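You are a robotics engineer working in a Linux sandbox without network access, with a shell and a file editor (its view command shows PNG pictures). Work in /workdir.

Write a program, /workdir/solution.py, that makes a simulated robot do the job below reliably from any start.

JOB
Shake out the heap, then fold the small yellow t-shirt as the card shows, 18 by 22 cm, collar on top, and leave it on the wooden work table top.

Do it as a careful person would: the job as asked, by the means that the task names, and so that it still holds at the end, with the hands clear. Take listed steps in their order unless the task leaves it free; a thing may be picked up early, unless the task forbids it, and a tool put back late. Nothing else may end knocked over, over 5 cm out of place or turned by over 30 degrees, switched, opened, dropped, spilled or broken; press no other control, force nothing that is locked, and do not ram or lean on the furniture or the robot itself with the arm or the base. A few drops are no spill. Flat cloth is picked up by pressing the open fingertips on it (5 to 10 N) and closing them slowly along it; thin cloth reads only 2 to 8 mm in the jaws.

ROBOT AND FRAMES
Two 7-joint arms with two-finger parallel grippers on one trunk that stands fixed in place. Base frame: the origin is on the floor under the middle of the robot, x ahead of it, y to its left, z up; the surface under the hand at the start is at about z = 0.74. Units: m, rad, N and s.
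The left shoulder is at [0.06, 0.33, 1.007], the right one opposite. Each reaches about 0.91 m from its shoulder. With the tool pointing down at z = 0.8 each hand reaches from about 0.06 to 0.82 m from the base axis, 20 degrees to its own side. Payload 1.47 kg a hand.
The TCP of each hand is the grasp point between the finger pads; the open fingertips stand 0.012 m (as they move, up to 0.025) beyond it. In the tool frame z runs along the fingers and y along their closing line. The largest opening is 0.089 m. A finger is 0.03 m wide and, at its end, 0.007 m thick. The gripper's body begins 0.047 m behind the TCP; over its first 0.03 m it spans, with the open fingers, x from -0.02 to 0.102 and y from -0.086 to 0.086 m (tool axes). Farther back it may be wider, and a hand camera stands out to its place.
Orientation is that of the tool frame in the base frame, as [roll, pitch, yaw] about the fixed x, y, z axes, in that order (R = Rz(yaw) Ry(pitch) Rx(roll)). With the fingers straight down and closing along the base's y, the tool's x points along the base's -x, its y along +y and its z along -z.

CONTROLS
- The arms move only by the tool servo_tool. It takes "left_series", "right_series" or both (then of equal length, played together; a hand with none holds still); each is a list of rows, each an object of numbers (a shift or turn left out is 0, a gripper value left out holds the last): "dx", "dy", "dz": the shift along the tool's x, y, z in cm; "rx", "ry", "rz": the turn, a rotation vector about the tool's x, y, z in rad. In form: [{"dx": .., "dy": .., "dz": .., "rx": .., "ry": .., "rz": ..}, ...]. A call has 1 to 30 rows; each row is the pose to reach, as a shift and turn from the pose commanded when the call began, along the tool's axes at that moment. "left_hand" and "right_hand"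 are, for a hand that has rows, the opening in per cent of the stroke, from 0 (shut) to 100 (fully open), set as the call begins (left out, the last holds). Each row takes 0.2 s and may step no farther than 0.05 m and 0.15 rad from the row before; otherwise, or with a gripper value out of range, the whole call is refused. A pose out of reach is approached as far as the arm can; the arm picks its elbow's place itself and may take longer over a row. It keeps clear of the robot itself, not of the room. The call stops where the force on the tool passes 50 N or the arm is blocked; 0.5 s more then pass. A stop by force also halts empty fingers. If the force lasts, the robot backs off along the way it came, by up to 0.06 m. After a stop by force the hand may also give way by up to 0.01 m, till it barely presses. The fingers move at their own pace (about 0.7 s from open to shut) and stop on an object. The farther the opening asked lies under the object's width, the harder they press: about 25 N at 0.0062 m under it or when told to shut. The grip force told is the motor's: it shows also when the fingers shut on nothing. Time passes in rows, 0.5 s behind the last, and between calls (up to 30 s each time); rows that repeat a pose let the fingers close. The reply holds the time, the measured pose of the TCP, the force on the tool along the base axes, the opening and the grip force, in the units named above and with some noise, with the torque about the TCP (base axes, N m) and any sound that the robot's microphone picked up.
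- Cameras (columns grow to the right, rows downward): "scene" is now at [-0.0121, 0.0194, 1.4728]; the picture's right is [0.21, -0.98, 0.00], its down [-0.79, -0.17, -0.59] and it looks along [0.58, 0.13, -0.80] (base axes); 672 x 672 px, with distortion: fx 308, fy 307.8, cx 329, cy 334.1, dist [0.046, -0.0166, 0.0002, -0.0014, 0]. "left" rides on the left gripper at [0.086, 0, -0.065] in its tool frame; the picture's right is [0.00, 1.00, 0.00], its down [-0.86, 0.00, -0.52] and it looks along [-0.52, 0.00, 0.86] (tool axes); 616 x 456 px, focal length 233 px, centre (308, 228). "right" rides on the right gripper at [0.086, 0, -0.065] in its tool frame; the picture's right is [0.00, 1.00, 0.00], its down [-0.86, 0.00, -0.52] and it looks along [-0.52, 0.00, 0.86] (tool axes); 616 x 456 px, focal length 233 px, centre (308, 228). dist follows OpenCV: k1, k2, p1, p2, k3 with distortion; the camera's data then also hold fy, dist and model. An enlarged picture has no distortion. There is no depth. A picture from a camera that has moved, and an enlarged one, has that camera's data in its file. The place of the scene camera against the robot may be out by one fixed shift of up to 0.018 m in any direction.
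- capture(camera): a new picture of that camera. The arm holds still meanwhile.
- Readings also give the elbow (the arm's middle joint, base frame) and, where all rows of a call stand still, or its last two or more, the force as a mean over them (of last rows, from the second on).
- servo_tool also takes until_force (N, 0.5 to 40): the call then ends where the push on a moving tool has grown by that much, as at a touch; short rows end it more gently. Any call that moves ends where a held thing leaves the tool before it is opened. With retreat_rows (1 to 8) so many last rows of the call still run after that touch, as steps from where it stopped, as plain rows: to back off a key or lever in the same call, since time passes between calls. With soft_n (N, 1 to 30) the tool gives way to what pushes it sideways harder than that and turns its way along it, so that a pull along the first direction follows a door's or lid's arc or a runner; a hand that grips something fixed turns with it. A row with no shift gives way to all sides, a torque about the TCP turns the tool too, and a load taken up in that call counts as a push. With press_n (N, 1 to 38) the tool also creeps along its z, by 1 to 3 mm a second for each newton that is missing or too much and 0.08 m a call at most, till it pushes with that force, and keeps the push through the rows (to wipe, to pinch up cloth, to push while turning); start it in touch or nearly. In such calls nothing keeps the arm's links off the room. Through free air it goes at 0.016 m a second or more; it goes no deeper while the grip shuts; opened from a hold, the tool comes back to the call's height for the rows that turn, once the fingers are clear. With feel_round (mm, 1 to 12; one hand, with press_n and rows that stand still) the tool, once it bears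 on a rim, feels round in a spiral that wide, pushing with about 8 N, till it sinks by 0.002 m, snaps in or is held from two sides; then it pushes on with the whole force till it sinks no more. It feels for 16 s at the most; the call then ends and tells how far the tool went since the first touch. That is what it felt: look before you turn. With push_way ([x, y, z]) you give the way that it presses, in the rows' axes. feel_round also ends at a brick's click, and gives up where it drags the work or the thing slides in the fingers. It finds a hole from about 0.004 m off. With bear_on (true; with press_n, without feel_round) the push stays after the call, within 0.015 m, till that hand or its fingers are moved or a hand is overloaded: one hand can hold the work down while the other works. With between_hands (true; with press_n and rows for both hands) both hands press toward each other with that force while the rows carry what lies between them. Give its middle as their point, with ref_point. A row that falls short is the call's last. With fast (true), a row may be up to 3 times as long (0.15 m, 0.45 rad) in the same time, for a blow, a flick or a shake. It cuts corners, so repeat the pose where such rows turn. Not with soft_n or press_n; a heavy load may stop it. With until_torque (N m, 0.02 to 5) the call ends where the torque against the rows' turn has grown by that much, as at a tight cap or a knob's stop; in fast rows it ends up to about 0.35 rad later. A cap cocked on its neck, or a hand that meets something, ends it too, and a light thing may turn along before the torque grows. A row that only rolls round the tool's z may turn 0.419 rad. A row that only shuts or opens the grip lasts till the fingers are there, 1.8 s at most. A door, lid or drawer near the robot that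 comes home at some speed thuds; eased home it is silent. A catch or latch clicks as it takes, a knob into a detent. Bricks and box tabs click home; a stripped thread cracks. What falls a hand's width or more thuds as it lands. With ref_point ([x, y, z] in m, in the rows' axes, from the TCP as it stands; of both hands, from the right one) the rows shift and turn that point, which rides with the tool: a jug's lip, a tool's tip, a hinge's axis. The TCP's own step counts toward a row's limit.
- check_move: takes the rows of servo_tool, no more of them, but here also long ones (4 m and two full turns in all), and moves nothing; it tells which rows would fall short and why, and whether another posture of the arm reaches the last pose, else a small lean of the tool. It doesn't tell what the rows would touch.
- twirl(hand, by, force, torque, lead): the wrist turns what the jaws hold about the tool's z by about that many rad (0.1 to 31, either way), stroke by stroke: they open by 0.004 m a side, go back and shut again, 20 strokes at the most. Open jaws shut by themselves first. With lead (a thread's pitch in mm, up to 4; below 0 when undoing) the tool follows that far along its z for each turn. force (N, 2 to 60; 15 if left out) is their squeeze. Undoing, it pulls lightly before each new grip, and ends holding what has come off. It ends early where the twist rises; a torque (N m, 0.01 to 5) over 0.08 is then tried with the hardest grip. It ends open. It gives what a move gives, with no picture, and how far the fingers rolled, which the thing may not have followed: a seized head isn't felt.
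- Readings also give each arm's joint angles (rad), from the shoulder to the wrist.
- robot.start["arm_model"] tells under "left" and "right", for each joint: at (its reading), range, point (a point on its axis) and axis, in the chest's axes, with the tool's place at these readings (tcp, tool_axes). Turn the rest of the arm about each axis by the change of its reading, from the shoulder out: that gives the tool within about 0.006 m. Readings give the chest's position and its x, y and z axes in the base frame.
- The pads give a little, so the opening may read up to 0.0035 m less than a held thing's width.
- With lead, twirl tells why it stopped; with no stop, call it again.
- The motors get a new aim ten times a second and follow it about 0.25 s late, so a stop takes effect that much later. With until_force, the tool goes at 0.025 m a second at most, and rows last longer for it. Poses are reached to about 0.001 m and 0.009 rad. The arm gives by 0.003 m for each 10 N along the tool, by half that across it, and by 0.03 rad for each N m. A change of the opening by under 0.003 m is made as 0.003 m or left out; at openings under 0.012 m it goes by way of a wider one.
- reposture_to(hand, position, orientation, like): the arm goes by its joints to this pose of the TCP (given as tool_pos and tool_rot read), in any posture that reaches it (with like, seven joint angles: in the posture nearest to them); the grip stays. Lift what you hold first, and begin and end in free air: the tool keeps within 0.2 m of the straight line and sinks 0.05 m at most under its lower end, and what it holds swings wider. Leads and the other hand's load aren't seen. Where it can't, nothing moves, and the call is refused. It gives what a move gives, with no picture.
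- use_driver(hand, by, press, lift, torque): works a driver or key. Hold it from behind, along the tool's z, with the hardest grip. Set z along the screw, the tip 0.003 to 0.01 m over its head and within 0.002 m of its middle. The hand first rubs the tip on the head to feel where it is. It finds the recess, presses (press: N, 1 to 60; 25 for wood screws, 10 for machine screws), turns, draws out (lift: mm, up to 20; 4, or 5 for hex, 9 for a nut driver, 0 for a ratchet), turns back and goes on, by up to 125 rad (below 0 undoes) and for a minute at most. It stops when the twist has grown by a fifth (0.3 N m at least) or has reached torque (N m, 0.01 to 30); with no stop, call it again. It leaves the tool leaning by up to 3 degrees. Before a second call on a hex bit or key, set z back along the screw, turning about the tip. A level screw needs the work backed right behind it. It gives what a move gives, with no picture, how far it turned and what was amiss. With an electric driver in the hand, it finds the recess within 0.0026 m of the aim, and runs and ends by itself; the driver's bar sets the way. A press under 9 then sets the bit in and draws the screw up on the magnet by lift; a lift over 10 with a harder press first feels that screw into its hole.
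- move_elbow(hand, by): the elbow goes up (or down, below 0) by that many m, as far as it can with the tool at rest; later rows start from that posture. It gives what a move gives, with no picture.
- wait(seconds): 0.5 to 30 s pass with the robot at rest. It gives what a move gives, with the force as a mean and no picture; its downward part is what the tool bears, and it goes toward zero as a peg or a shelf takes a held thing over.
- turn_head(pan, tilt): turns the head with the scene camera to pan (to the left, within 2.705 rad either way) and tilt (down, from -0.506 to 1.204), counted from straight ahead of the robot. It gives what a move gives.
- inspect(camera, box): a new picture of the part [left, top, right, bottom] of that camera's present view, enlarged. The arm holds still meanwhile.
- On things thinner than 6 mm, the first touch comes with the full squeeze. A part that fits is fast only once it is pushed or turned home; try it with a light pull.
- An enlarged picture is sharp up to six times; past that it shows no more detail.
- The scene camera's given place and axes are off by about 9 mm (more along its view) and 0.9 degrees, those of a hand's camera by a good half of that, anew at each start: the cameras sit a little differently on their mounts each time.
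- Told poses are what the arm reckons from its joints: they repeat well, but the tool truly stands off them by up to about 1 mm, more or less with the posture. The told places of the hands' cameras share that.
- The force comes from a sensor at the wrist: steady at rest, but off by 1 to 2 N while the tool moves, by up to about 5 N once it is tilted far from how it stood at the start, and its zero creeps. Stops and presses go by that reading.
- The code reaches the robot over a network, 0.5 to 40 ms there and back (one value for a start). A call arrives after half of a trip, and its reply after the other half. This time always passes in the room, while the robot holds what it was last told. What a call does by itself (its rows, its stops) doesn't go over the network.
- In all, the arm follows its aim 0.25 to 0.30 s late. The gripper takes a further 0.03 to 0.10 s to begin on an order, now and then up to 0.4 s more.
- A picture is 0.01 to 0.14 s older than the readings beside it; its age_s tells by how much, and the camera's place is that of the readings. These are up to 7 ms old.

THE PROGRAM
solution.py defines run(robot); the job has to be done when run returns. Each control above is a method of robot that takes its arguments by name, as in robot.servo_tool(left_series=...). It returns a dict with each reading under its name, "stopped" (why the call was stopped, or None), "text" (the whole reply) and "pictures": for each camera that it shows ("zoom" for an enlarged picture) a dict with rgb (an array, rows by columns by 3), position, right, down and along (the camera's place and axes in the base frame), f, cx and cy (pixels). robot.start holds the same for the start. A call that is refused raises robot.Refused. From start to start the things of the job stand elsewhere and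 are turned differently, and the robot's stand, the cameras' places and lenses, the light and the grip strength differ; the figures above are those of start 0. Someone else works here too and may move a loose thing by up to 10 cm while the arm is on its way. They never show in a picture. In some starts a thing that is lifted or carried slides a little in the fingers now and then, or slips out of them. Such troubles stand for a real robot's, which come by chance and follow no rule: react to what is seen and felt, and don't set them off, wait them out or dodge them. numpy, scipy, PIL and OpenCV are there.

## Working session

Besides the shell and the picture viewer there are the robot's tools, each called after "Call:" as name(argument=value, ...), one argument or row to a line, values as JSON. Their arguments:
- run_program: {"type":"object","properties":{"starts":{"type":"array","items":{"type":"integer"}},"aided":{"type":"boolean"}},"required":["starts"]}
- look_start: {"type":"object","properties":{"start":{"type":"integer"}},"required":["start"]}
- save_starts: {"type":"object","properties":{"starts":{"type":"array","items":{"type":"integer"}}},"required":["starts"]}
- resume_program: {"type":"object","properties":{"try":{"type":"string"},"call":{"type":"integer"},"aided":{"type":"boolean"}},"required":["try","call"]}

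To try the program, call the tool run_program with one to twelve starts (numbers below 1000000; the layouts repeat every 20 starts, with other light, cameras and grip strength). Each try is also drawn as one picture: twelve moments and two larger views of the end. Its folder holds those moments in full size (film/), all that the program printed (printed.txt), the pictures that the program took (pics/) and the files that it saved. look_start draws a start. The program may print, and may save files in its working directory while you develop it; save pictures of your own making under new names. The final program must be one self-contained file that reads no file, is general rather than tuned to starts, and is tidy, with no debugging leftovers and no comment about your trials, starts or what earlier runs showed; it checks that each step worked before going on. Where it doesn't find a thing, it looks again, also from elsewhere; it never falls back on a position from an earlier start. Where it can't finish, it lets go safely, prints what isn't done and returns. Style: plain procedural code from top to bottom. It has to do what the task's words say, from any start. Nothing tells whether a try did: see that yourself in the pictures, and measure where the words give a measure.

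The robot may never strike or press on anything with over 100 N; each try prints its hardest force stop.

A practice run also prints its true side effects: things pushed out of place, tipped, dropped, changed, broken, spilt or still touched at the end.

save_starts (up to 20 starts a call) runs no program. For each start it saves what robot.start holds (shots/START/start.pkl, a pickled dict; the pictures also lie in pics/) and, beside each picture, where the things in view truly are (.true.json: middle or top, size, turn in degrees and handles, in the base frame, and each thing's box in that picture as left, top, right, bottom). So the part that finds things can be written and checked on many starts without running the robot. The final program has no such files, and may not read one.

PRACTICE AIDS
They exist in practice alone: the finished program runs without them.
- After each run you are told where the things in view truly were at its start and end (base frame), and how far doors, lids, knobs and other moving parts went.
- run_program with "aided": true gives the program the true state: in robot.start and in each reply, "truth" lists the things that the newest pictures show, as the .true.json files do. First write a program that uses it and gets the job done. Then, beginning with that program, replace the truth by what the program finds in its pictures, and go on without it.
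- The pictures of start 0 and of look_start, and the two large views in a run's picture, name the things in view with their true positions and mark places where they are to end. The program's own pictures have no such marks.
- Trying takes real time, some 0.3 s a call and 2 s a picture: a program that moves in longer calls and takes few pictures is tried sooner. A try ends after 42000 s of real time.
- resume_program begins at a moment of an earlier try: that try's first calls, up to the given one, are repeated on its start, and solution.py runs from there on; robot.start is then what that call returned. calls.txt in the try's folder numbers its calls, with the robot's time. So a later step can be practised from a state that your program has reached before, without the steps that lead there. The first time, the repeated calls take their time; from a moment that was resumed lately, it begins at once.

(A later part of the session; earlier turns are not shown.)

View /workdir/tmp/a.png

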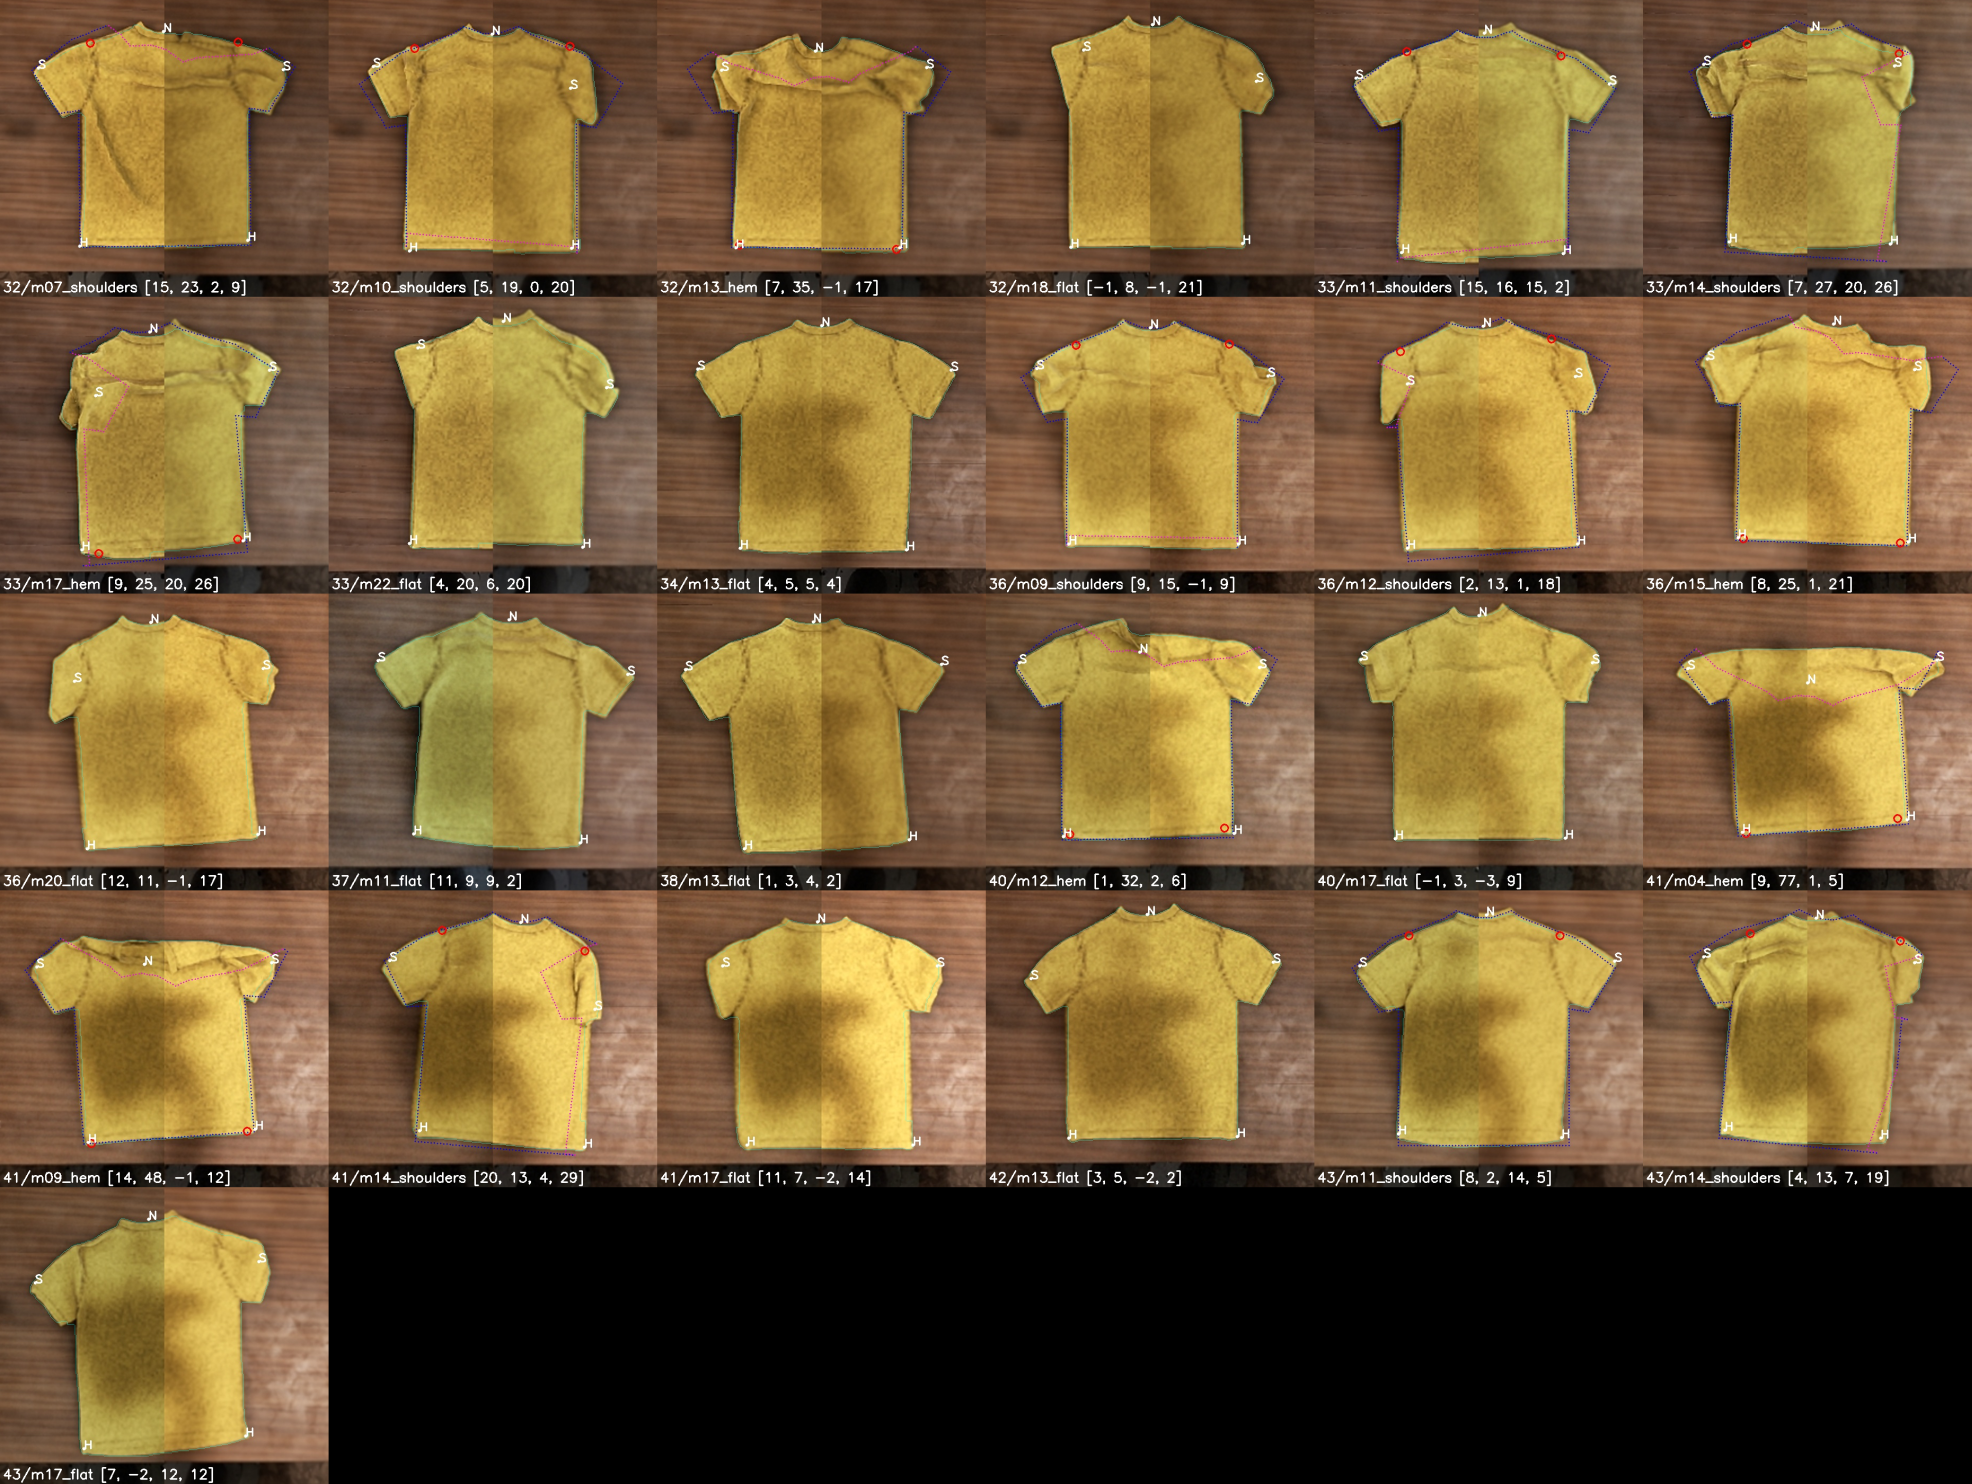

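```bash
cd /workdir/src; wc -l *.py; cat mk.sh; cat a_base.py
```

```text
  251 a_base.py
  243 b_see.py
  303 c_spread.py
  283 d_fold.py
   68 dev_tools.py
   31 x_both.py
   36 x_foldtest.py
   29 x_main.py
   33 x_pat.py
   36 x_tmp.py
 1313 total
#!/bin/bash
# mk.sh main-file: builds a development solution.py
cd /workdir/src; cat a_base.py b_see.py c_spread.py d_fold.py dev_tools.py "$@" > ../solution.py; python3 -m py_compile ../solution.py
"""Shake out a heaped t-shirt and fold it as the card shows: face down, sides in, hem up, turn over."""
import cv2
import numpy as np
from scipy.optimize import least_squares, minimize
from scipy.spatial.transform import Rotation

HANDS = ("left", "right")
SIDE = {"left": 1.0, "right": -1.0}
UP = np.array([0.0, 0.0, 1.0])
TIP = 0.0245            # how far the nearly shut fingertips stand beyond the TCP
WIDTH, LENGTH = 0.18, 0.22          # the folded size on the card
LEEWAY, STRAY = 0.015, 0.009        # a little less than the card allows
STRIP = 0.172           # between the side creases, which are round and bulge beyond that
CREEP = 0.03            # how far the hem creeps on past the collar as the shirt is turned over
OPENING = 40            # per cent, for a pinch
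INSET = 0.005           # from an edge of the cloth to the middle of the jaws
BITE = 0.022            # cloth that such a pinch takes, from the edge to the inner finger
SPAN = 0.118            # between the hands where they work side by side
DRAW = 0.016            # how far the inner finger draws the cloth along as it shuts
LAST_TRY, LAST_HOLD = 650, 900      # seconds after which no fold is undone, and no spreading goes on

# The plan view of the table: rows run toward the robot, columns to its right.
CELL, FAR, LEFT = 0.002, 0.98, 0.56
GRID = np.stack(np.meshgrid(np.arange(FAR, 0.32, -CELL), np.arange(LEFT, -0.66, -CELL), indexing="ij"), -1)

# The flat shirt: along from the hem, and across from the middle.
HALF = np.array([(0, 0.161), (0.258, 0.161), (0.252, 0.198), (0.335, 0.248), (0.392, 0.172), (0.428, 0.075),
                 (0.443, 0.052), (0.43, 0.015)])
PATTERN = np.vstack([HALF, HALF[::-1] * (1, -1)])
PLACES = {"hem": (0.0, 0.161), "sleeve": (0.335, 0.248), "shoulder": (0.398, 0.152)}
ROSETTE = (0.15, 0.0)   # the blue of the print, from the collar
MIDDLE = np.array([0.23, 0.0])

state = {}


class Trouble(Exception):
    """A step did not work; the shirt has to be put down and looked at again."""


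class Missed(Trouble):
    """A pinch did not take the cloth that it was meant to."""


class Stuck(Exception):
    """The job cannot be finished."""


# ---------------------------------------------------------------- geometry

def unit(v):
    return np.asarray(v, float) / max(np.linalg.norm(v), 1e-9)


def way(angle):
    return np.array([np.cos(angle), np.sin(angle)])


def angle_of(v):
    return float(np.arctan2(v[1], v[0]))


def across(v):
    return np.array([-v[1], v[0]])


def wrap(angle, period=2 * np.pi):
    return (angle + period / 2) % period - period / 2


def at(xy, height):
    return np.array([xy[0], xy[1], state["table"] + height])


def down(heading=0.0, lean=0.0, toward=None):
    """Tool axes: fingers down, camera on the side of heading, fingertips swung by lean to the side of toward."""
    toward = heading if toward is None else toward
    tilt = Rotation.from_rotvec(np.array([np.sin(toward), -np.cos(toward), 0.0]) * lean)
    return (tilt * Rotation.from_euler("z", heading)).as_matrix() @ np.diag([1.0, -1.0, -1.0])


def shoulder(hand):
    return np.array([0.06, 0.33 * SIDE[hand], 1.007])


def azimuth(hand, point):
    return angle_of(point[:2] - shoulder(hand)[:2])


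def reaches(hand, point, axes):
    wrist = point - (0.247 + TIP) * axes[:, 2] - shoulder(hand)
    along = wrist @ axes[:, 2]
    return np.hypot(along, np.linalg.norm(wrist - along * axes[:, 2]) - 0.076) < 0.625


def pose(hand, point, heading, least=0.0, toward=None):
    """The fingertips at point, with the tool leaning no more than the reach asks for."""
    toward = azimuth(hand, point) if toward is None else toward
    for lean in np.arange(least, 1.4, 0.02):
        axes = down(heading, lean, toward)
        if reaches(hand, point, axes):
            break
    return point, axes


def arm_points(hand, point, axes):
    """Points along the forearm, wrist, gripper and camera, with the elbow up."""
    flange = point - (0.247 + TIP) * axes[:, 2]
    back = shoulder(hand) - flange
    wrist = flange + 0.076 * unit(back - (back @ axes[:, 2]) * axes[:, 2])
    line = wrist - shoulder(hand)
    span = min(np.linalg.norm(line), 0.645)
    along = (0.298 ** 2 - 0.351 ** 2 + span ** 2) / (2 * span)
    lift = unit(UP - unit(line)[2] * unit(line)) * np.sqrt(max(0.298 ** 2 - along ** 2, 0))
    elbow = shoulder(hand) + unit(line) * along + lift
    body = point - 0.1 * axes[:, 2]
    joints = [elbow, wrist, flange, body, body + 0.065 * axes[:, 0]]
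    return np.vstack([np.linspace(a, b, 8) for a, b in zip(joints, joints[1:])])


def gap(poses):
    """The least distance between the middle lines of the two arms."""
    left, right = (arm_points(hand, *poses[hand]) for hand in HANDS)
    return np.linalg.norm(left[:, None] - right, axis=-1).min()


# ---------------------------------------------------------------- moving

def axes_of(hand):
    return Rotation.from_euler("xyz", state["reply"][hand + "_tool_rot"]).as_matrix()


def heading_of(hand):
    axes = axes_of(hand)
    return angle_of(axes[:2, 0] - axes[:2, 2] * axes[2, 0] / (axes[2, 2] - 1))


def tip(hand):
    return np.array(state["reply"][hand + "_tool_pos"]) + axes_of(hand)[:, 2] * TIP


def holds(hand):
    return 0.0008 < state["reply"][hand + "_grip_width"] < 0.03 and hand in state["shut"]


def row(hand, point, axes):
    start = axes_of(hand)
    shift = start.T @ (point - axes[:, 2] * TIP - state["reply"][hand + "_tool_pos"]) * 100
    turn = Rotation.from_matrix(start.T @ axes).as_rotvec()
    return dict(zip(("dx", "dy", "dz", "rx", "ry", "rz"), (round(float(v), 4) for v in (*shift, *turn))))


def play(paths, opening=None, **options):
    """Run the hands through lists of poses; raises Trouble at a stop or where the cloth is lost."""
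    if opening is not None:
        state["shut"] = state["shut"] | set(paths) if opening == 0 else state["shut"] - set(paths)
    count = len(next(iter(paths.values())))
    for first in range(0, count, 30):
        call = dict(options)
        for hand, path in paths.items():
            call[hand + "_series"] = [row(hand, *p) for p in path[first:first + 30]]
            if opening is not None:
                call[hand + "_hand"] = opening
        t, t0 = time.time(), state["reply"]["time"]  #dev
        state["reply"] = state["robot"].servo_tool(**call)
        miss = max(np.linalg.norm(tip(h) - paths[h][min(first + 29, count - 1)][0]) for h in paths)  #dev
        log("      servo", min(30, count - first), "rows", round(state["reply"]["time"] - t0, 1), "s", round(time.time() - t), "real", state["reply"]["stopped"] or "", "MISS %.3f" % miss if miss > 0.006 and "press_n" not in options else "", "GAP %.3f" % g if (g := min(gap({h: paths[h][k] if h in paths else (tip(h), axes_of(h)) for h in HANDS}) for k in range(count))) < 0.15 else "")  #dev
        if state["reply"]["stopped"] and "until_force" not in options:
            raise Trouble("a move was stopped: " + state["reply"]["stopped"])
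        if not all(holds(hand) for hand in state["shut"]):
            raise Missed("a pinch took no cloth") if opening == 0 else Trouble("a hand has lost the cloth")


def travel(stations, step=0.045, opening=None, **options):
    """Go through stations (hand: pose, and maybe a step of their own) in straight lines."""
    hands = [hand for hand in HANDS if any(hand in station for station in stations)]
    now = {hand: (tip(hand), axes_of(hand)) for hand in hands}
    paths = {hand: [] for hand in hands}
    for station in stations:
        goal = {hand: station.get(hand, now[hand]) for hand in hands}
        turns = {hand: Rotation.from_matrix(now[hand][1].T @ goal[hand][1]).as_rotvec() for hand in hands}
        count = 1
        for hand in hands:
            far = np.linalg.norm(goal[hand][0] - now[hand][0]) + TIP * np.linalg.norm(turns[hand][:2])
            count = max(count, far / station.get("step", step),
                        np.linalg.norm(turns[hand]) / (0.3 if options.get("fast") else 0.135))
        for share in np.linspace(0, 1, int(np.ceil(count)) + 1)[1:]:
            for hand in hands:
                point, axes = now[hand]
                paths[hand].append((point + (goal[hand][0] - point) * share,
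                                    axes @ Rotation.from_rotvec(turns[hand] * share).as_matrix()))
        now = goal
    play(paths, opening, **options)


def take_posture(hand, point, axes):
    """Go to a pose by the joints, with the elbow up and the forearm untwisted."""
    state["reply"] = state["robot"].reposture_to(
        hand=hand, position=(point - axes[:, 2] * TIP).tolist(),
        orientation=Rotation.from_matrix(axes).as_euler("xyz").tolist(), like=[0.25, -0.1, 0, 2.0, 0, 1.2, 0.25])


def raised(hands, by):
    return {hand: (tip(hand) + UP * by, axes_of(hand)) for hand in hands}


def aside(hand):
    return at((0.40, 0.46 * SIDE[hand]), 0.38), down(0.3 * SIDE[hand])


def pinch_pose(hand, xy, heading, least=0.0):
    """A pose on the table, closing across heading with level fingertips; turned and leant if the reach asks for it."""
    line = azimuth(hand, xy)
    off = wrap(heading - line, np.pi)
    for share in (1.0, 0.75, 0.5, 0.25, 0.0):
        for lean in np.arange(least, 0.6 if share else 1.0, 0.04):
            axes = down(line + off * share, lean)
            point = at(xy + way(line + off * share) * min(0.01, 0.04 * lean), 0.0)
            if reaches(hand, point + UP * 0.03, axes):
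                return point, axes
    return point, axes


def hover(poses, height):
    """The poses with the lowest corner of the fingers that far above them, back along the fingers."""
    return {hand: (point + UP * 0.015 * abs(axes[2, 0]) + (UP - axes[:, 2]) / 2 * height, axes)
            for hand, (point, axes) in poses.items()}


def pinch(poses, opening=OPENING, force=6, thickness=0.0015):
    """Press the open fingertips on the cloth and shut them along it, on at least that thickness."""
    first = {hand: aside(hand) for hand in HANDS} | hover(poses, 0.11)
    travel([first], 0.1, opening, fast=True)
    travel([hover(poses, 0.04), dict(hover(poses, 0.008), step=0.03)])
    play({hand: [(tip(hand), axes_of(hand))] * 4 for hand in poses}, press_n=force)
    report("  pressed")  #dev
    play({hand: [(tip(hand) + axes_of(hand)[:, 0] * 0.0002 * k, axes_of(hand)) for k in (1, 2, 1)]
          for hand in poses}, 0, press_n=force)
    report("  closed")  #dev
    if any(state["reply"][hand + "_grip_width"] < thickness for hand in poses):
        raise Missed("a pinch took too little cloth")


def let_go(opening=55, sweep=(0.0, 0.0)):
    """Open the hands that are shut, stroke the cloth flat with a sweep and draw them up, clear of it."""
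    hands = sorted(state["shut"])
    stations = [{hand: (tip(hand) + (UP - axes_of(hand)[:, 2]) / 2 * height + np.append(sweep, 0) * share, axes_of(hand))
                 for hand in hands}
                for height, share in ((0.001, 0), (0.002, 0), (0.003, 0.1), (0.005, 0.5), (0.012, 0.9), (0.05, 1), (0.09, 1))]
    travel(stations, opening=opening)
    report("  released")  #dev
```

```bash
cd /workdir/src; cat b_see.py
```

```text
# ---------------------------------------------------------------- seeing

def project(picture, points):
    points = np.asarray(points, float) - picture["position"]
    depth = np.maximum(points @ picture["along"], 1e-3)
    x, y = points @ picture["right"] / depth, points @ picture["down"] / depth
    if picture.get("dist") is not None:
        k1, k2, p1, p2, k3 = picture["dist"]
        r = np.minimum(x * x + y * y, 3)
        gain = 1 + k1 * r + k2 * r * r + k3 * r ** 3
        x, y = x * gain + 2 * p1 * x * y + p2 * (r + 2 * x * x), y * gain + p1 * (r + 2 * y * y) + 2 * p2 * x * y
    return np.stack([x * picture["f"] + picture["cx"], y * picture.get("fy", picture["f"]) + picture["cy"]], -1) - 0.5


def yellow(rgb):
    r, g, b = np.moveaxis(cv2.GaussianBlur(rgb.astype(np.float32), (0, 0), 0.7), -1, 0)
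    return (g - b > 0.30 * (r + 6)) & (g - b > 0.52 * (r - b)) & (r > 0.9 * g)


def blue(rgb):
    r, g, b = np.moveaxis(cv2.GaussianBlur(rgb.astype(np.float32), (0, 0), 0.7), -1, 0)
    return (b > 1.25 * r + 4) & (b > 1.2 * g + 3)


def finger_marks(rgb):
    """The innermost column and the top row of each open finger in a hand camera's picture."""
    bright = cv2.resize(rgb[235:345, 160:456].max(-1).astype(np.float32), None, fx=4, fy=4,
                        interpolation=cv2.INTER_CUBIC)
    marks = []
    for part, side in ((bright[:, :592], -1), (bright[:, :591:-1], 1)):
        part = cv2.GaussianBlur(part, (0, 0), 2)
        dark = part < (np.percentile(part, 5) + np.percentile(part, 50)) / 2
        _, labels, sizes, _ = cv2.connectedComponentsWithStats(dark.astype(np.uint8))
        finger = labels == 1 + np.argmax(sizes[1:, 4])
        top = np.argmax(finger.sum(1) >= 16)
        inner = np.argmax(finger[top:top + 240].sum(0)[::-1] >= 16)
        marks += [side * inner / 4, 7 + top / 4]
    return np.array(marks)


def mount_error(picture):
    """How the camera sits on its mount (shift and turn in its own axes), from where it sees its fingers."""
    marks = finger_marks(picture["rgb"])
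    corners = np.array([(-0.0444, 0.044, 0.1146), (-0.047, 0.02327, 0.1025),
                        (0.0444, 0.044, 0.1146), (0.047, 0.02327, 0.1025)])

    def misfit(error):
        seen = Rotation.from_rotvec(error[3:]).inv().apply(corners - error[:3])
        pixels = seen[range(4), [0, 1, 0, 1]] / seen[:, 2] * picture["f"]
        return np.r_[(pixels - marks) / 0.7, error[:3] / 0.0035, error[3:] / 0.005]

    fit = least_squares(misfit, np.zeros(6))
    log("   mount", marks, fit.x * 1000, fit.cost)  #dev
    return (fit.x, marks) if fit.cost < 16 else None


def plan_view(hand, height):
    """A hand camera's picture laid on the plane at that height over the table, and where it is valid."""
    picture = dict(state["robot"].capture(camera=hand)["pictures"][hand])
    error, marks = state["mount"][hand]
    axes = np.stack([picture["right"], picture["down"], picture["along"]], 1)
    picture["position"] = picture["position"] + axes @ error[:3]
    picture["right"], picture["down"], picture["along"] = (axes @ Rotation.from_rotvec(error[3:]).as_matrix()).T
    pixels = project(picture, np.dstack([GRID, np.full(GRID.shape[:2], state["table"] + height)]))
    u, v = np.moveaxis(pixels.astype(np.float32), -1, 0)
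    x, y = u - picture["cx"], v - picture["cy"]
    free = y < min(marks[1], marks[3]) - 5
    if hand not in state["shut"]:
        free |= (x > marks[0] + 6) & (x < marks[2] - 6) & (y < 150)
    return cv2.remap(picture["rgb"], u, v, cv2.INTER_LINEAR), free & (abs(x) < picture["cx"] - 2) & (v > 1)


def lookout(x=0.62, y=0.0, lean=0.33):
    return {hand: pose(hand, at((x, y + 0.15 * SIDE[hand]), 0.36), 0.0, lean, 0.0) for hand in HANDS}


def go_and_rest(station):
    travel([station], 0.1, 100, fast=True)
    for hand, (point, axes) in station.items():
        joints = state["reply"][hand + "_joint angles"]
        if max(abs(joints[2]), abs(joints[4])) > 0.7 or np.linalg.norm(tip(hand) - point) > 0.02:
            log("REPOSTURE", hand, joints)  #dev
            take_posture(hand, point, axes)
    travel([station])


def biggest(mask):
    """The largest patch of a mask, filled, with its outline on the table; None if there is none to speak of."""
    mask = cv2.morphologyEx(mask.astype(np.uint8), cv2.MORPH_OPEN, np.ones((3, 3)))
    mask = cv2.morphologyEx(mask, cv2.MORPH_CLOSE, np.ones((5, 5)))
    contours = cv2.findContours(mask, cv2.RETR_EXTERNAL, cv2.CHAIN_APPROX_NONE)[0]
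    contour = max(contours, key=cv2.contourArea, default=None)
    if contour is None or cv2.contourArea(contour) * CELL ** 2 < 0.006:
        return None
    return cv2.drawContours(np.zeros_like(mask), [contour], 0, 1, -1) > 0, GRID[contour[:, 0, 1], contour[:, 0, 0]]


def combine(views):
    """The shirt as all views that see a place agree on it: its mask, outline and the blue of its print."""
    cloth = np.any([valid for _, valid in views], 0)
    for rgb, valid in views:
        near = cv2.dilate(yellow(rgb).astype(np.uint8), np.ones((21, 21))) > 0
        ink = cv2.dilate((blue(rgb) & near).astype(np.uint8), np.ones((3, 3))) > 0
        cloth &= yellow(rgb) | ink | ~valid
    found = biggest(cloth)
    if found is None:
        return None
    ink = np.any([blue(rgb) & valid for rgb, valid in views], 0) & found[0]
    return {"mask": found[0], "outline": found[1], "area": found[0].sum() * CELL ** 2, "print": GRID[ink],
            "views": views}


def look(height=0.005, x=0.62):
    """Find the shirt from above with both hand cameras; from further places too if it isn't there."""
    for y in (0.0, 0.15, -0.15):
        go_and_rest(lookout(x, y))
        shirt = combine([plan_view(hand, height) for hand in HANDS])
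        if shirt:
            report("look")  #dev
            return shirt
    raise Stuck("the shirt is not to be seen on the table")


def shows_print(shirt):
    return len(shirt["print"]) * CELL ** 2 > 0.0004


def front_edge(views):
    """Where the table top begins, seen as the sharpest rise in brightness ahead of the robot."""
    rows = (GRID[:, 0, 0] < 0.55)
    rises = []
    for rgb, valid in views:
        red = np.log(rgb[..., 0] + 8.0)
        usable = valid & ~yellow(rgb) & (abs(GRID[..., 1]) < 0.3)
        rises.append(np.where(np.roll(usable, 2, 0) & np.roll(usable, -2, 0),
                              np.roll(red, 2, 0) - np.roll(red, -2, 0), 0)[rows][:-2])
    return float(GRID[rows, 0, 0][np.argmax(np.hstack(rises).sum(1))])


def print_faces_robot(place):
    """Whether the head camera sees the blue of the print about this place on the hanging shirt."""
    scene = state["scene"]
    centre = project(scene, place)
    half = 0.09 * scene["f"] / ((place - scene["position"]) @ scene["along"])
    box = [int(v) for v in np.clip(np.r_[centre - half, centre + half], 0, scene["rgb"].shape[0])]
    rgb = state["robot"].inspect(camera="scene", box=box)["pictures"]["zoom"]["rgb"]
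    dump("face", rgb)  #dev
    log("   face: blue", blue(rgb).mean(), "yellow", yellow(rgb).mean())  #dev
    return blue(rgb).mean() > 0.008


# ---------------------------------------------------------------- the shirt's pattern, folded over once

def rim(polygon, spacing=0.01):
    return np.vstack([np.linspace(a, b, int(np.linalg.norm(b - a) / spacing) + 1, endpoint=False)
                      for a, b in zip(polygon, np.roll(polygon, -1, 0))])


def beyond(fit, points):
    """How far points of the pattern lie beyond the crease of fit = (x, y, turn, crease angle, crease offset)."""
    return (np.asarray(points) - MIDDLE) @ way(fit[3]) - fit[4]


def placed(fit, points):
    return fit[:2] + (np.asarray(points) - MIDDLE) @ np.array([way(fit[2]), across(way(fit[2]))])


def folded(fit, points):
    """Where points of the pattern lie on the table."""
    return placed(fit, points - 2 * np.maximum(beyond(fit, points), 0)[..., None] * way(fit[3]))


def drawn(fit, edge, shrink=2):
    depth = beyond(fit, edge)[:, None]
    picture = np.zeros((GRID.shape[0] // shrink, GRID.shape[1] // shrink), np.uint8)
    for shift in (np.maximum(depth, 0), depth + np.maximum(depth, 0)) if depth.max() > 0 else (0 * depth,):
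        cells = ((FAR, LEFT) - placed(fit, edge - shift * way(fit[3])))[:, ::-1] / CELL / shrink
        cv2.fillPoly(picture, [np.round(cells * 16).astype(np.int32)], 1, shift=4)
    return picture


def signature(mask, shrink=2):
    """The middle of a shape and how far it reaches from there in 72 directions."""
    points = GRID[::shrink, ::shrink][:mask.shape[0], :mask.shape[1]][mask > 0]
    centre = points.mean(0)
    offsets = points - centre
    reach = np.zeros(72)
    sectors = np.round(np.arctan2(offsets[:, 1], offsets[:, 0]) / (np.pi / 36)).astype(int) % 72
    np.maximum.at(reach, sectors, np.linalg.norm(offsets, axis=1))
    return centre, reach


def fit_pattern(shirt):
    """The place and single crease of the pattern that best explain the outline, and the share they explain."""
    edge = rim(PATTERN)
    if "shapes" not in state:
        creases = [(0.0, 0.4)] + [(a, d) for a in np.arange(36) * np.pi / 18 for d in np.arange(0, 0.2, 0.02)]
        state["shapes"] = [(crease, *signature(drawn(np.array([0.65, 0, 0, *crease]), edge))) for crease in creases]
    mask = shirt["mask"][::2, ::2][:GRID.shape[0] // 2, :GRID.shape[1] // 2].astype(np.uint8)
    centre, reach = signature(mask)
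    turned = np.array([np.roll(reach, -k) for k in range(72)])
    guesses = []
    for crease, middle, shape in state["shapes"]:
        errors = np.abs(turned - shape).mean(1)
        turn = np.argmin(errors) * np.pi / 36
        origin = centre + ((0.65, 0) - middle) @ np.array([way(turn), across(way(turn))])
        guesses.append((errors.min(), np.array([*origin, turn, *crease])))
    guesses.sort(key=lambda guess: guess[0])
    starts = []
    for _, fit in guesses:
        if all(abs(wrap(fit[2] - s[2])) > 0.4 or abs(wrap(fit[3] - s[3])) > 0.4 for s in starts):
            starts.append(fit)
        if len(starts) == 7:
            break

    def unexplained(fit):
        model = drawn(fit, edge)
        return cv2.countNonZero(model ^ mask) / cv2.countNonZero(model | mask)

    steps = np.vstack([np.zeros(5), np.diag([0.015, 0.015, 0.08, 0.15, 0.02])])
    results = [minimize(unexplained, fit, method="Nelder-Mead",
                        options={"initial_simplex": fit + steps, "maxfev": 220}) for fit in starts]
    best = min(results, key=lambda result: result.fun)
    state["others"] = sorted((round(1 - r.fun, 3), np.round(r.x[2:], 2).tolist()) for r in results)[::-1]  #dev
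    return best.x, 1 - best.fun


def nearest(outline, point):
    return outline[np.argmin(np.linalg.norm(outline - point, axis=1))]


def free_place(shirt, fit, name, side):
    """A named place of the pattern on the outline, if it is seen there with no other part of the shirt on it."""
    place = np.array(PLACES[name]) * (1, side)
    point = folded(fit, place)
    cloth = np.vstack([MIDDLE + (rim(PATTERN) - MIDDLE) * share for share in np.linspace(0.1, 1, 16)])
    foreign = folded(fit, cloth[np.linalg.norm(cloth - place, axis=1) > 0.09])
    seen = nearest(shirt["outline"], point)
    if beyond(fit, place) > 0.025 or np.linalg.norm(foreign - point, axis=1).min() < 0.028:
        return None
    return seen if np.linalg.norm(seen - point) < (0.02 if name == "shoulder" else 0.03) else None
```

```bash
cd /workdir/src; cat c_spread.py
```

```text
# ---------------------------------------------------------------- getting ready

def get_ready():
    """Bring the arms to a handy posture, set the cameras right and find the table's height and front edge."""
    robot = state["robot"]
    for hand in HANDS:
        take_posture(hand, at((0.55, 0.22 * SIDE[hand]), 0.3), down())
    state["reply"] = robot.turn_head(pan=0.0, tilt=0.75)
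    state["scene"] = robot.capture(camera="scene")["pictures"]["scene"]
    state["mount"] = {}
    for x, y in ((0.74, 0.0), (0.70, -0.12), (0.76, 0.1)):
        go_and_rest(lookout(x, y, 0.62))
        for hand in HANDS:
            found = hand not in state["mount"] and mount_error(robot.capture(camera=hand)["pictures"][hand])
            if found:
                state["mount"][hand] = found
        if len(state["mount"]) == 2:
            break
    else:
        raise Stuck("the hand cameras do not show the fingers clearly")
    shirt = look()
    state["edge"] = front_edge(shirt["views"])
    log("edge", state["edge"])  #dev
    spots = [np.array([state["edge"] + 0.12, y]) for y in (-0.3, -0.15, 0.15, 0.3)]
    spot = max(spots, key=lambda xy: np.linalg.norm(nearest(shirt["outline"], xy) - xy))
    hand = "left" if spot[1] > 0 else "right"
    travel([{h: aside(h) for h in HANDS} | {hand: (at(spot, 0.09), down())}], 0.1, 30, fast=True)
    travel([{hand: (at(spot, 0.035), down())}], 0.03)
    travel([{hand: (at(spot, -0.035), down())}], 0.005, until_force=4)
    if not state["reply"]["stopped"]:
        raise Stuck("the table top was not felt")
    report("touch")  #dev
    state["table"] = tip(hand)[2] + 0.0003 * max(state["reply"][hand + "_wrist_force"][2], 0)
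    log("table", state["table"])  #dev
    travel([raised([hand], 0.09)])


# ---------------------------------------------------------------- shaking out and spreading

def inward(shirt, point):
    near = GRID[shirt["mask"] & (np.linalg.norm(GRID - point, axis=-1) < 0.04)]
    return unit(near.mean(0) - point)


def in_reach(points):
    """Which points lie on the table where one hand or the other can pinch them."""
    far = np.hypot(points[..., 0] - 0.06, abs(points[..., 1]) - 0.33)
    return (points[..., 0] > state["edge"] + 0.012) & (far < 0.88)


def lay_in_line(hand):
    """Let the shirt hang from one hand, shake it and lay it out along the table."""
    side, x = SIDE[hand], state["edge"] + 0.13
    top, axes = pose(hand, at((x, 0.25 * side), 0.61), 0.0, 0.5)
    shake = [{hand: (top - UP * drop, axes), "step": 0.14} for drop in (0.11, 0, 0, 0.11, 0, 0)]
    travel([raised([hand], 0.06), {hand: (top, axes)}] + shake, 0.085, fast=True)
    report("  hanging")  #dev
    travel([{hand: pose(hand, at((x, 0.16 * side), 0.47), -0.3 * side, 0.4)},
            {hand: pose(hand, at((x + 0.01, -0.28 * side), 0.02), -0.9 * side)}], 0.065, fast=True)
    state["held"] = [tip(hand)[:2]]
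    let_go()


def hang_by(shirt, point, deeper):
    hand = "left" if point[1] > -0.02 else "right"
    into = inward(shirt, point)
    pinch({hand: pinch_pose(hand, point + (0.016 + deeper) * into, angle_of(into))})
    lay_in_line(hand)


def give_way(hand, turn):
    """How far the nearer hand of a pair leans, to stay under the other arm when the pair is turned."""
    return 0.38 * max(np.sin(turn) * SIDE[hand], 0) ** 3


def pair_poses(first, second, ordered=False):
    """Pinches at two places, closing across the line between them; if ordered, the left hand prefers the first."""
    options = []
    for left, right, bonus in ((first, second, ordered), (second, first, 0)):
        line = angle_of(left - right)
        if np.sin(line) > -0.25:
            poses = {hand: pinch_pose(hand, xy, line, give_way(hand, line - np.pi / 2))
                     for hand, xy in zip(HANDS, (left, right))}
            room = min(gap(poses), gap(hover(poses, 0.11)))
            if room > 0.13 and all(reaches(hand, *hover(poses, 0.03)[hand]) for hand in HANDS):
                options.append((room + bonus, poses))
    return max(options, key=lambda option: option[0], default=(0, None))[1]


def pair(x, height, half, y=0.0, turn=0.0):
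    """Both hands on a level line through (x, y), turned from straight across by turn."""
    line = way(np.pi / 2 + turn) * half
    return {hand: pose(hand, at(np.array([x, y]) + line * SIDE[hand], height), state["headings"][hand] + turn,
                       give_way(hand, turn)) for hand in HANDS}


def pull():
    forces = [np.array(state["reply"][hand + "_wrist_force"]) for hand in HANDS]
    return float((forces[1] - forces[0]) @ unit(tip("left") - tip("right")) / 2)


def lift_pair(depth, most):
    """Lift the shirt in both hands, draw its upper edge taut and shake it; gives half the distance of the hands."""
    line = (tip("left") - tip("right"))[:2]
    turn = wrap(angle_of(line) - np.pi / 2)
    state["headings"] = {hand: np.pi / 2 * np.sign(wrap(heading_of(hand) - turn)) for hand in HANDS}
    half = min(np.linalg.norm(line) / 2, most) - 0.008
    middle = (tip("left") + tip("right"))[:2] / 2
    x, height = state["edge"] + 0.05, depth + 0.06
    halfway = pair((middle[0] + x) / 2, height / 2 + 0.03, half, middle[1] / 2, turn / 2)
    travel([raised(HANDS, 0.05), halfway, pair(x, height, half)], 0.075, fast=True)
    report("  raised")  #dev
    slack = min(pull(), 1.5)
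    while pull() < slack + 0.8 and half < most:
        half += 0.008 if half > most - 0.04 and most < 0.2 else 0.012
        travel([pair(x, height, half)])
        log("   half", half, "pull", pull())  #dev
    half -= min(0.008, max(pull() - slack - 1.2, 0) * 0.002)
    travel([pair(x, height - drop, half) for drop in (0.08, 0, 0, 0.08, 0, 0)], 0.14, fast=True)
    report("  shaken")  #dev
    shot(at((x, 0), height - 0.17), 0.33, "pair")  #dev
    return half


def drag_out(depth, half, step):
    """Lower the hanging shirt in front of the table and draw it over the edge, so that it lies smooth."""
    edge = state["edge"]
    end = edge + 0.035 + depth
    way_in = [pair(edge + 0.09, 0.05, half), pair(end - 0.04, 0.03, half)]
    V["high"] = step < 0.047 and not V.get("high", state["reply"]["time"] * 10 % 2 < 1)  #dev
    if V["high"]: way_in = [pair(edge + 0.05, 0.11, half), pair(end - 0.05, 0.11, half), pair(end - 0.022, 0.06, half)]  #dev
    if step > 0.047: V.pop("high")  #dev
    log("   DRAG", V.get("high"))  #dev
    travel([dict(pair(edge - 0.05, tip("left")[2] - state["table"], half), step=0.021), pair(edge - 0.04, 0.13, half),
            *way_in, dict(pair(end, 0.018, half), step=0.03)], step, fast=step > 0.047)
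    report("  laid")  #dev
    state["held"] = [tip(hand)[:2] for hand in HANDS]
    let_go()


def change_hands(half):
    """Lay the held edge down pointing away from the robot, and take it again with the hands changed over."""
    turn = np.pi / 2 if state["headings"]["left"] < 0 else -np.pi / 2
    side, x = np.sign(turn), state["edge"] + 0.06 + half
    travel([pair(x - 0.06, 0.42, half, 0.26 * side, 0.5 * turn), pair(x - 0.02, 0.22, half, 0.17 * side, 0.75 * turn),
            pair(x, 0.06, half, 0.04 * side, turn), dict(pair(x, 0.018, half, -0.02 * side, turn), step=0.03)],
           0.06, fast=True)
    spots = {hand: tip(other)[:2] - (0, BITE * side) for hand, other in zip(HANDS, HANDS[::-1])}
    let_go()
    shirt = look()
    mark("swap", shirt, list(spots.values()))  #dev
    edges = {hand: nearest(shirt["outline"], spot) for hand, spot in spots.items()}
    if any(np.linalg.norm(edges[hand] - spots[hand]) > 0.03 for hand in HANDS):
        raise Trouble("the shoulders are not where they were laid")
    pinch({hand: pinch_pose(hand, edge + (0, 0.004 * side), 0.0, give_way(hand, -turn))
           for hand, edge in edges.items()})


def hold_shoulders(poses):
    """Take the shirt by its shoulders and lay it face down, with the hem toward the robot."""
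    depth = PLACES["shoulder"][0] - BITE
    pinch(poses)
    half = lift_pair(depth, 0.175)
    if print_faces_robot((tip("left") + tip("right")) / 2 - UP * 0.08):
        change_hands(half)
        half = lift_pair(depth, 0.175)
    drag_out(depth, half, 0.046)


def hold_hem(poses):
    depth = HALF[:, 0].max() - BITE
    pinch(poses)
    drag_out(depth, lift_pair(depth, 0.165), 0.06)


def hold_corners(poses):
    """Take the shirt by any two corners and lay it out; the closer they are, the deeper it hangs."""
    pinch(poses)
    half = lift_pair(0.42, 0.275)
    drag_out(np.clip(0.79 - 2 * half, 0.33, 0.43), half, 0.06)


def edge_poses(shirt, fit, name, deeper):
    """Pinches on both shoulders or both hem corners, if they lie free."""
    points = [free_place(shirt, fit, name, side) for side in (1, -1)]
    if points[0] is None or points[1] is None or not in_reach(np.array(points)).all():
        return None
    line = unit(points[0] - points[1])
    into = across(line) * np.sign(across(line) @ (placed(fit, MIDDLE) - points[0]))
    inset = 0.012 if name == "hem" else 0.0
    spots = []
    for point, side in zip(points, (1, -1)):
        offsets = shirt["outline"] - (point - line * side * inset)
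        close = offsets[(abs(offsets @ line) < 0.003) & (abs(offsets @ into) < 0.03)] @ into
        spots.append(point - line * side * inset + into * (INSET + deeper + (close.min() if len(close) else 0)))
    return pair_poses(*spots[::-1 if shows_print(shirt) else 1], ordered=name == "shoulder")


def bluntness(shirt, points, radius):
    """The share of a disc round each point that is cloth: a quarter at a square corner, half on a straight edge."""
    cloth = GRID[::2, ::2][shirt["mask"][::2, ::2]]
    counts = [np.count_nonzero(np.linalg.norm(cloth - point, axis=1) < radius) for point in points]
    return np.array(counts) * (2 * CELL) ** 2 / (np.pi * radius ** 2)


def corners(shirt):
    """The ends that were last held, the more pointed first, and the corner that lies farthest from them."""
    points = shirt["outline"][in_reach(shirt["outline"])][::2]
    if len(points) == 0:
        raise Stuck("the shirt is out of reach")
    middle = GRID[shirt["mask"]].mean(0)
    blunt = bluntness(shirt, points, 0.04)
    ends = [points[np.argmax((points - place) @ unit(place - middle) - 0.2 * blunt
                             - 2 * np.maximum(np.linalg.norm(points - place, axis=1) - 0.05, 0))]
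            for place in state["held"]]
    if len(ends) == 2:
        ends = [ends[k] for k in np.argsort(bluntness(shirt, ends, 0.09))]
        depth = abs((points - ends[0]) @ across(unit(ends[1] - ends[0])))
    else:
        depth = np.linalg.norm(points - (ends[0] if ends else middle), axis=1)
    best = np.argmax(depth - 0.15 * blunt)
    return ends, points[best], depth[best]


def open_further(shirt, fit, share, done):
    """Do the one hold that promises most for the shirt as it lies, and name it."""
    deeper = 0.006 * done[-3:].count("miss")
    holds_made = [name for name in done if name != "miss"]
    known = share > (0.92 if shirt["area"] < 0.1 else 0.87 if shirt["area"] < 0.12 else 0.82) and deeper < 0.015
    note = "%.2f a%.3f" % (share, shirt["area"])  #dev
    if known and holds_made[-3:] != ["shoulders"] * 3 and (poses := edge_poses(shirt, fit, "shoulder", deeper)):
        mark("shoulders", shirt, [p[0] for p in poses.values()], fit, note)  #dev
        hold_shoulders(poses)
        return "shoulders"
    if known and holds_made[-1] != "hem" and (poses := edge_poses(shirt, fit, "hem", deeper)):
        mark("hem", shirt, [p[0] for p in poses.values()], fit, note)  #dev
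        hold_hem(poses)
        return "hem"
    ends, corner, depth = corners(shirt)
    note += " d%.2f" % depth  #dev
    stuck = holds_made[-4:] == ["corners"] * 4 or deeper > 0.015
    if not stuck and depth > (0.11 if len(ends) == 2 else 0.3):
        for end in ends:
            spots = [point + (0.016 + deeper) * inward(shirt, point) for point in (end, corner)]
            if np.linalg.norm(end - corner) > 0.2 and (poses := pair_poses(*spots)):
                mark("corners", shirt, [p[0] for p in poses.values()], fit, note)  #dev
                hold_corners(poses)
                return "corners"
    point = ends[0] if len(ends) == 2 and depth <= 0.11 else corner
    mark("line", shirt, [point], fit, note)  #dev
    hang_by(shirt, point, deeper)
    return "line"


def recover():
    """After a slip or a stop, lay down whatever a hand still holds."""
    holding = [hand for hand in HANDS if holds(hand)]
    empty = [hand for hand in HANDS if hand not in holding[:1]]
    state["shut"], state["held"] = set(holding[:1]), []
    travel([raised(empty, 0.002), raised(empty, 0.004), raised(empty, 0.1)], opening=60)
    travel([{hand: aside(hand) for hand in empty}])
    if holding:
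        lay_in_line(holding[0])


def lies_ready(shirt, frame, slack):
    """Whether the shirt lies face down and square before the robot, within that slack of its full size."""
    if shows_print(shirt) or shirt["area"] < 0.135 or abs(frame[1]) > 0.15 or abs(frame[0][1]) > 0.06:
        return False
    frame, widths = centred(shirt, frame, 0.22)
    stations = np.array([-0.13, -0.09, -0.05, 0.05, 0.09, 0.13])
    hem, top = (border(shirt, frame, 0, side, stations) for side in (-1, 1))
    sideways = local(shirt["outline"], frame)[:, 1]
    lacking = (2 * HALF[0, 1] - widths.min(), np.interp(-abs(stations), -HALF[3:7, 1], HALF[3:7, 0]).mean() - top.mean(),
               np.ptp(hem) - 0.005, 0.4 * (PLACES["sleeve"][1] - min(sideways.max(), -sideways.min())))
    from_edge = np.array([world((0, side * HALF[0, 1]), frame)[0] for side in (1, -1)]) - state["edge"]
    log("   ready?", np.array(lacking), slack, from_edge, frame[1], "tips", sideways.max(), sideways.min())  #dev
    return np.max(lacking) < slack and 0 < from_edge.min() and from_edge.max() < 0.07


def spread():
    """Shake out the shirt and lay it flat, face down; gives it as seen, with a frame at the middle of its hem."""
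    done = ["heap"]
    while state["reply"]["time"] < LAST_HOLD:
        try:
            shirt = look()
            fit, share = fit_pattern(shirt)
            log("==", done, share, fit, time.strftime("%H:%M:%S"))  #dev
            frame = placed(fit, (0, 0)), wrap(fit[2])
            if lies_ready(shirt, frame, 0.008 + 0.004 * min(done.count("shoulders"), 4)):
                return shirt, frame
            done.append(open_further(shirt, fit, share, done))
        except Missed:
            log("MISSED"); report("  missed")  #dev
            let_go()
            done.append("miss")
        except Trouble as trouble:
            print("Putting the shirt down again:", trouble)
            log("TROUBLE", trouble); report("  trouble")  #dev
            recover()
            done.append("heap")
    raise Stuck("the shirt could not be spread flat")
```

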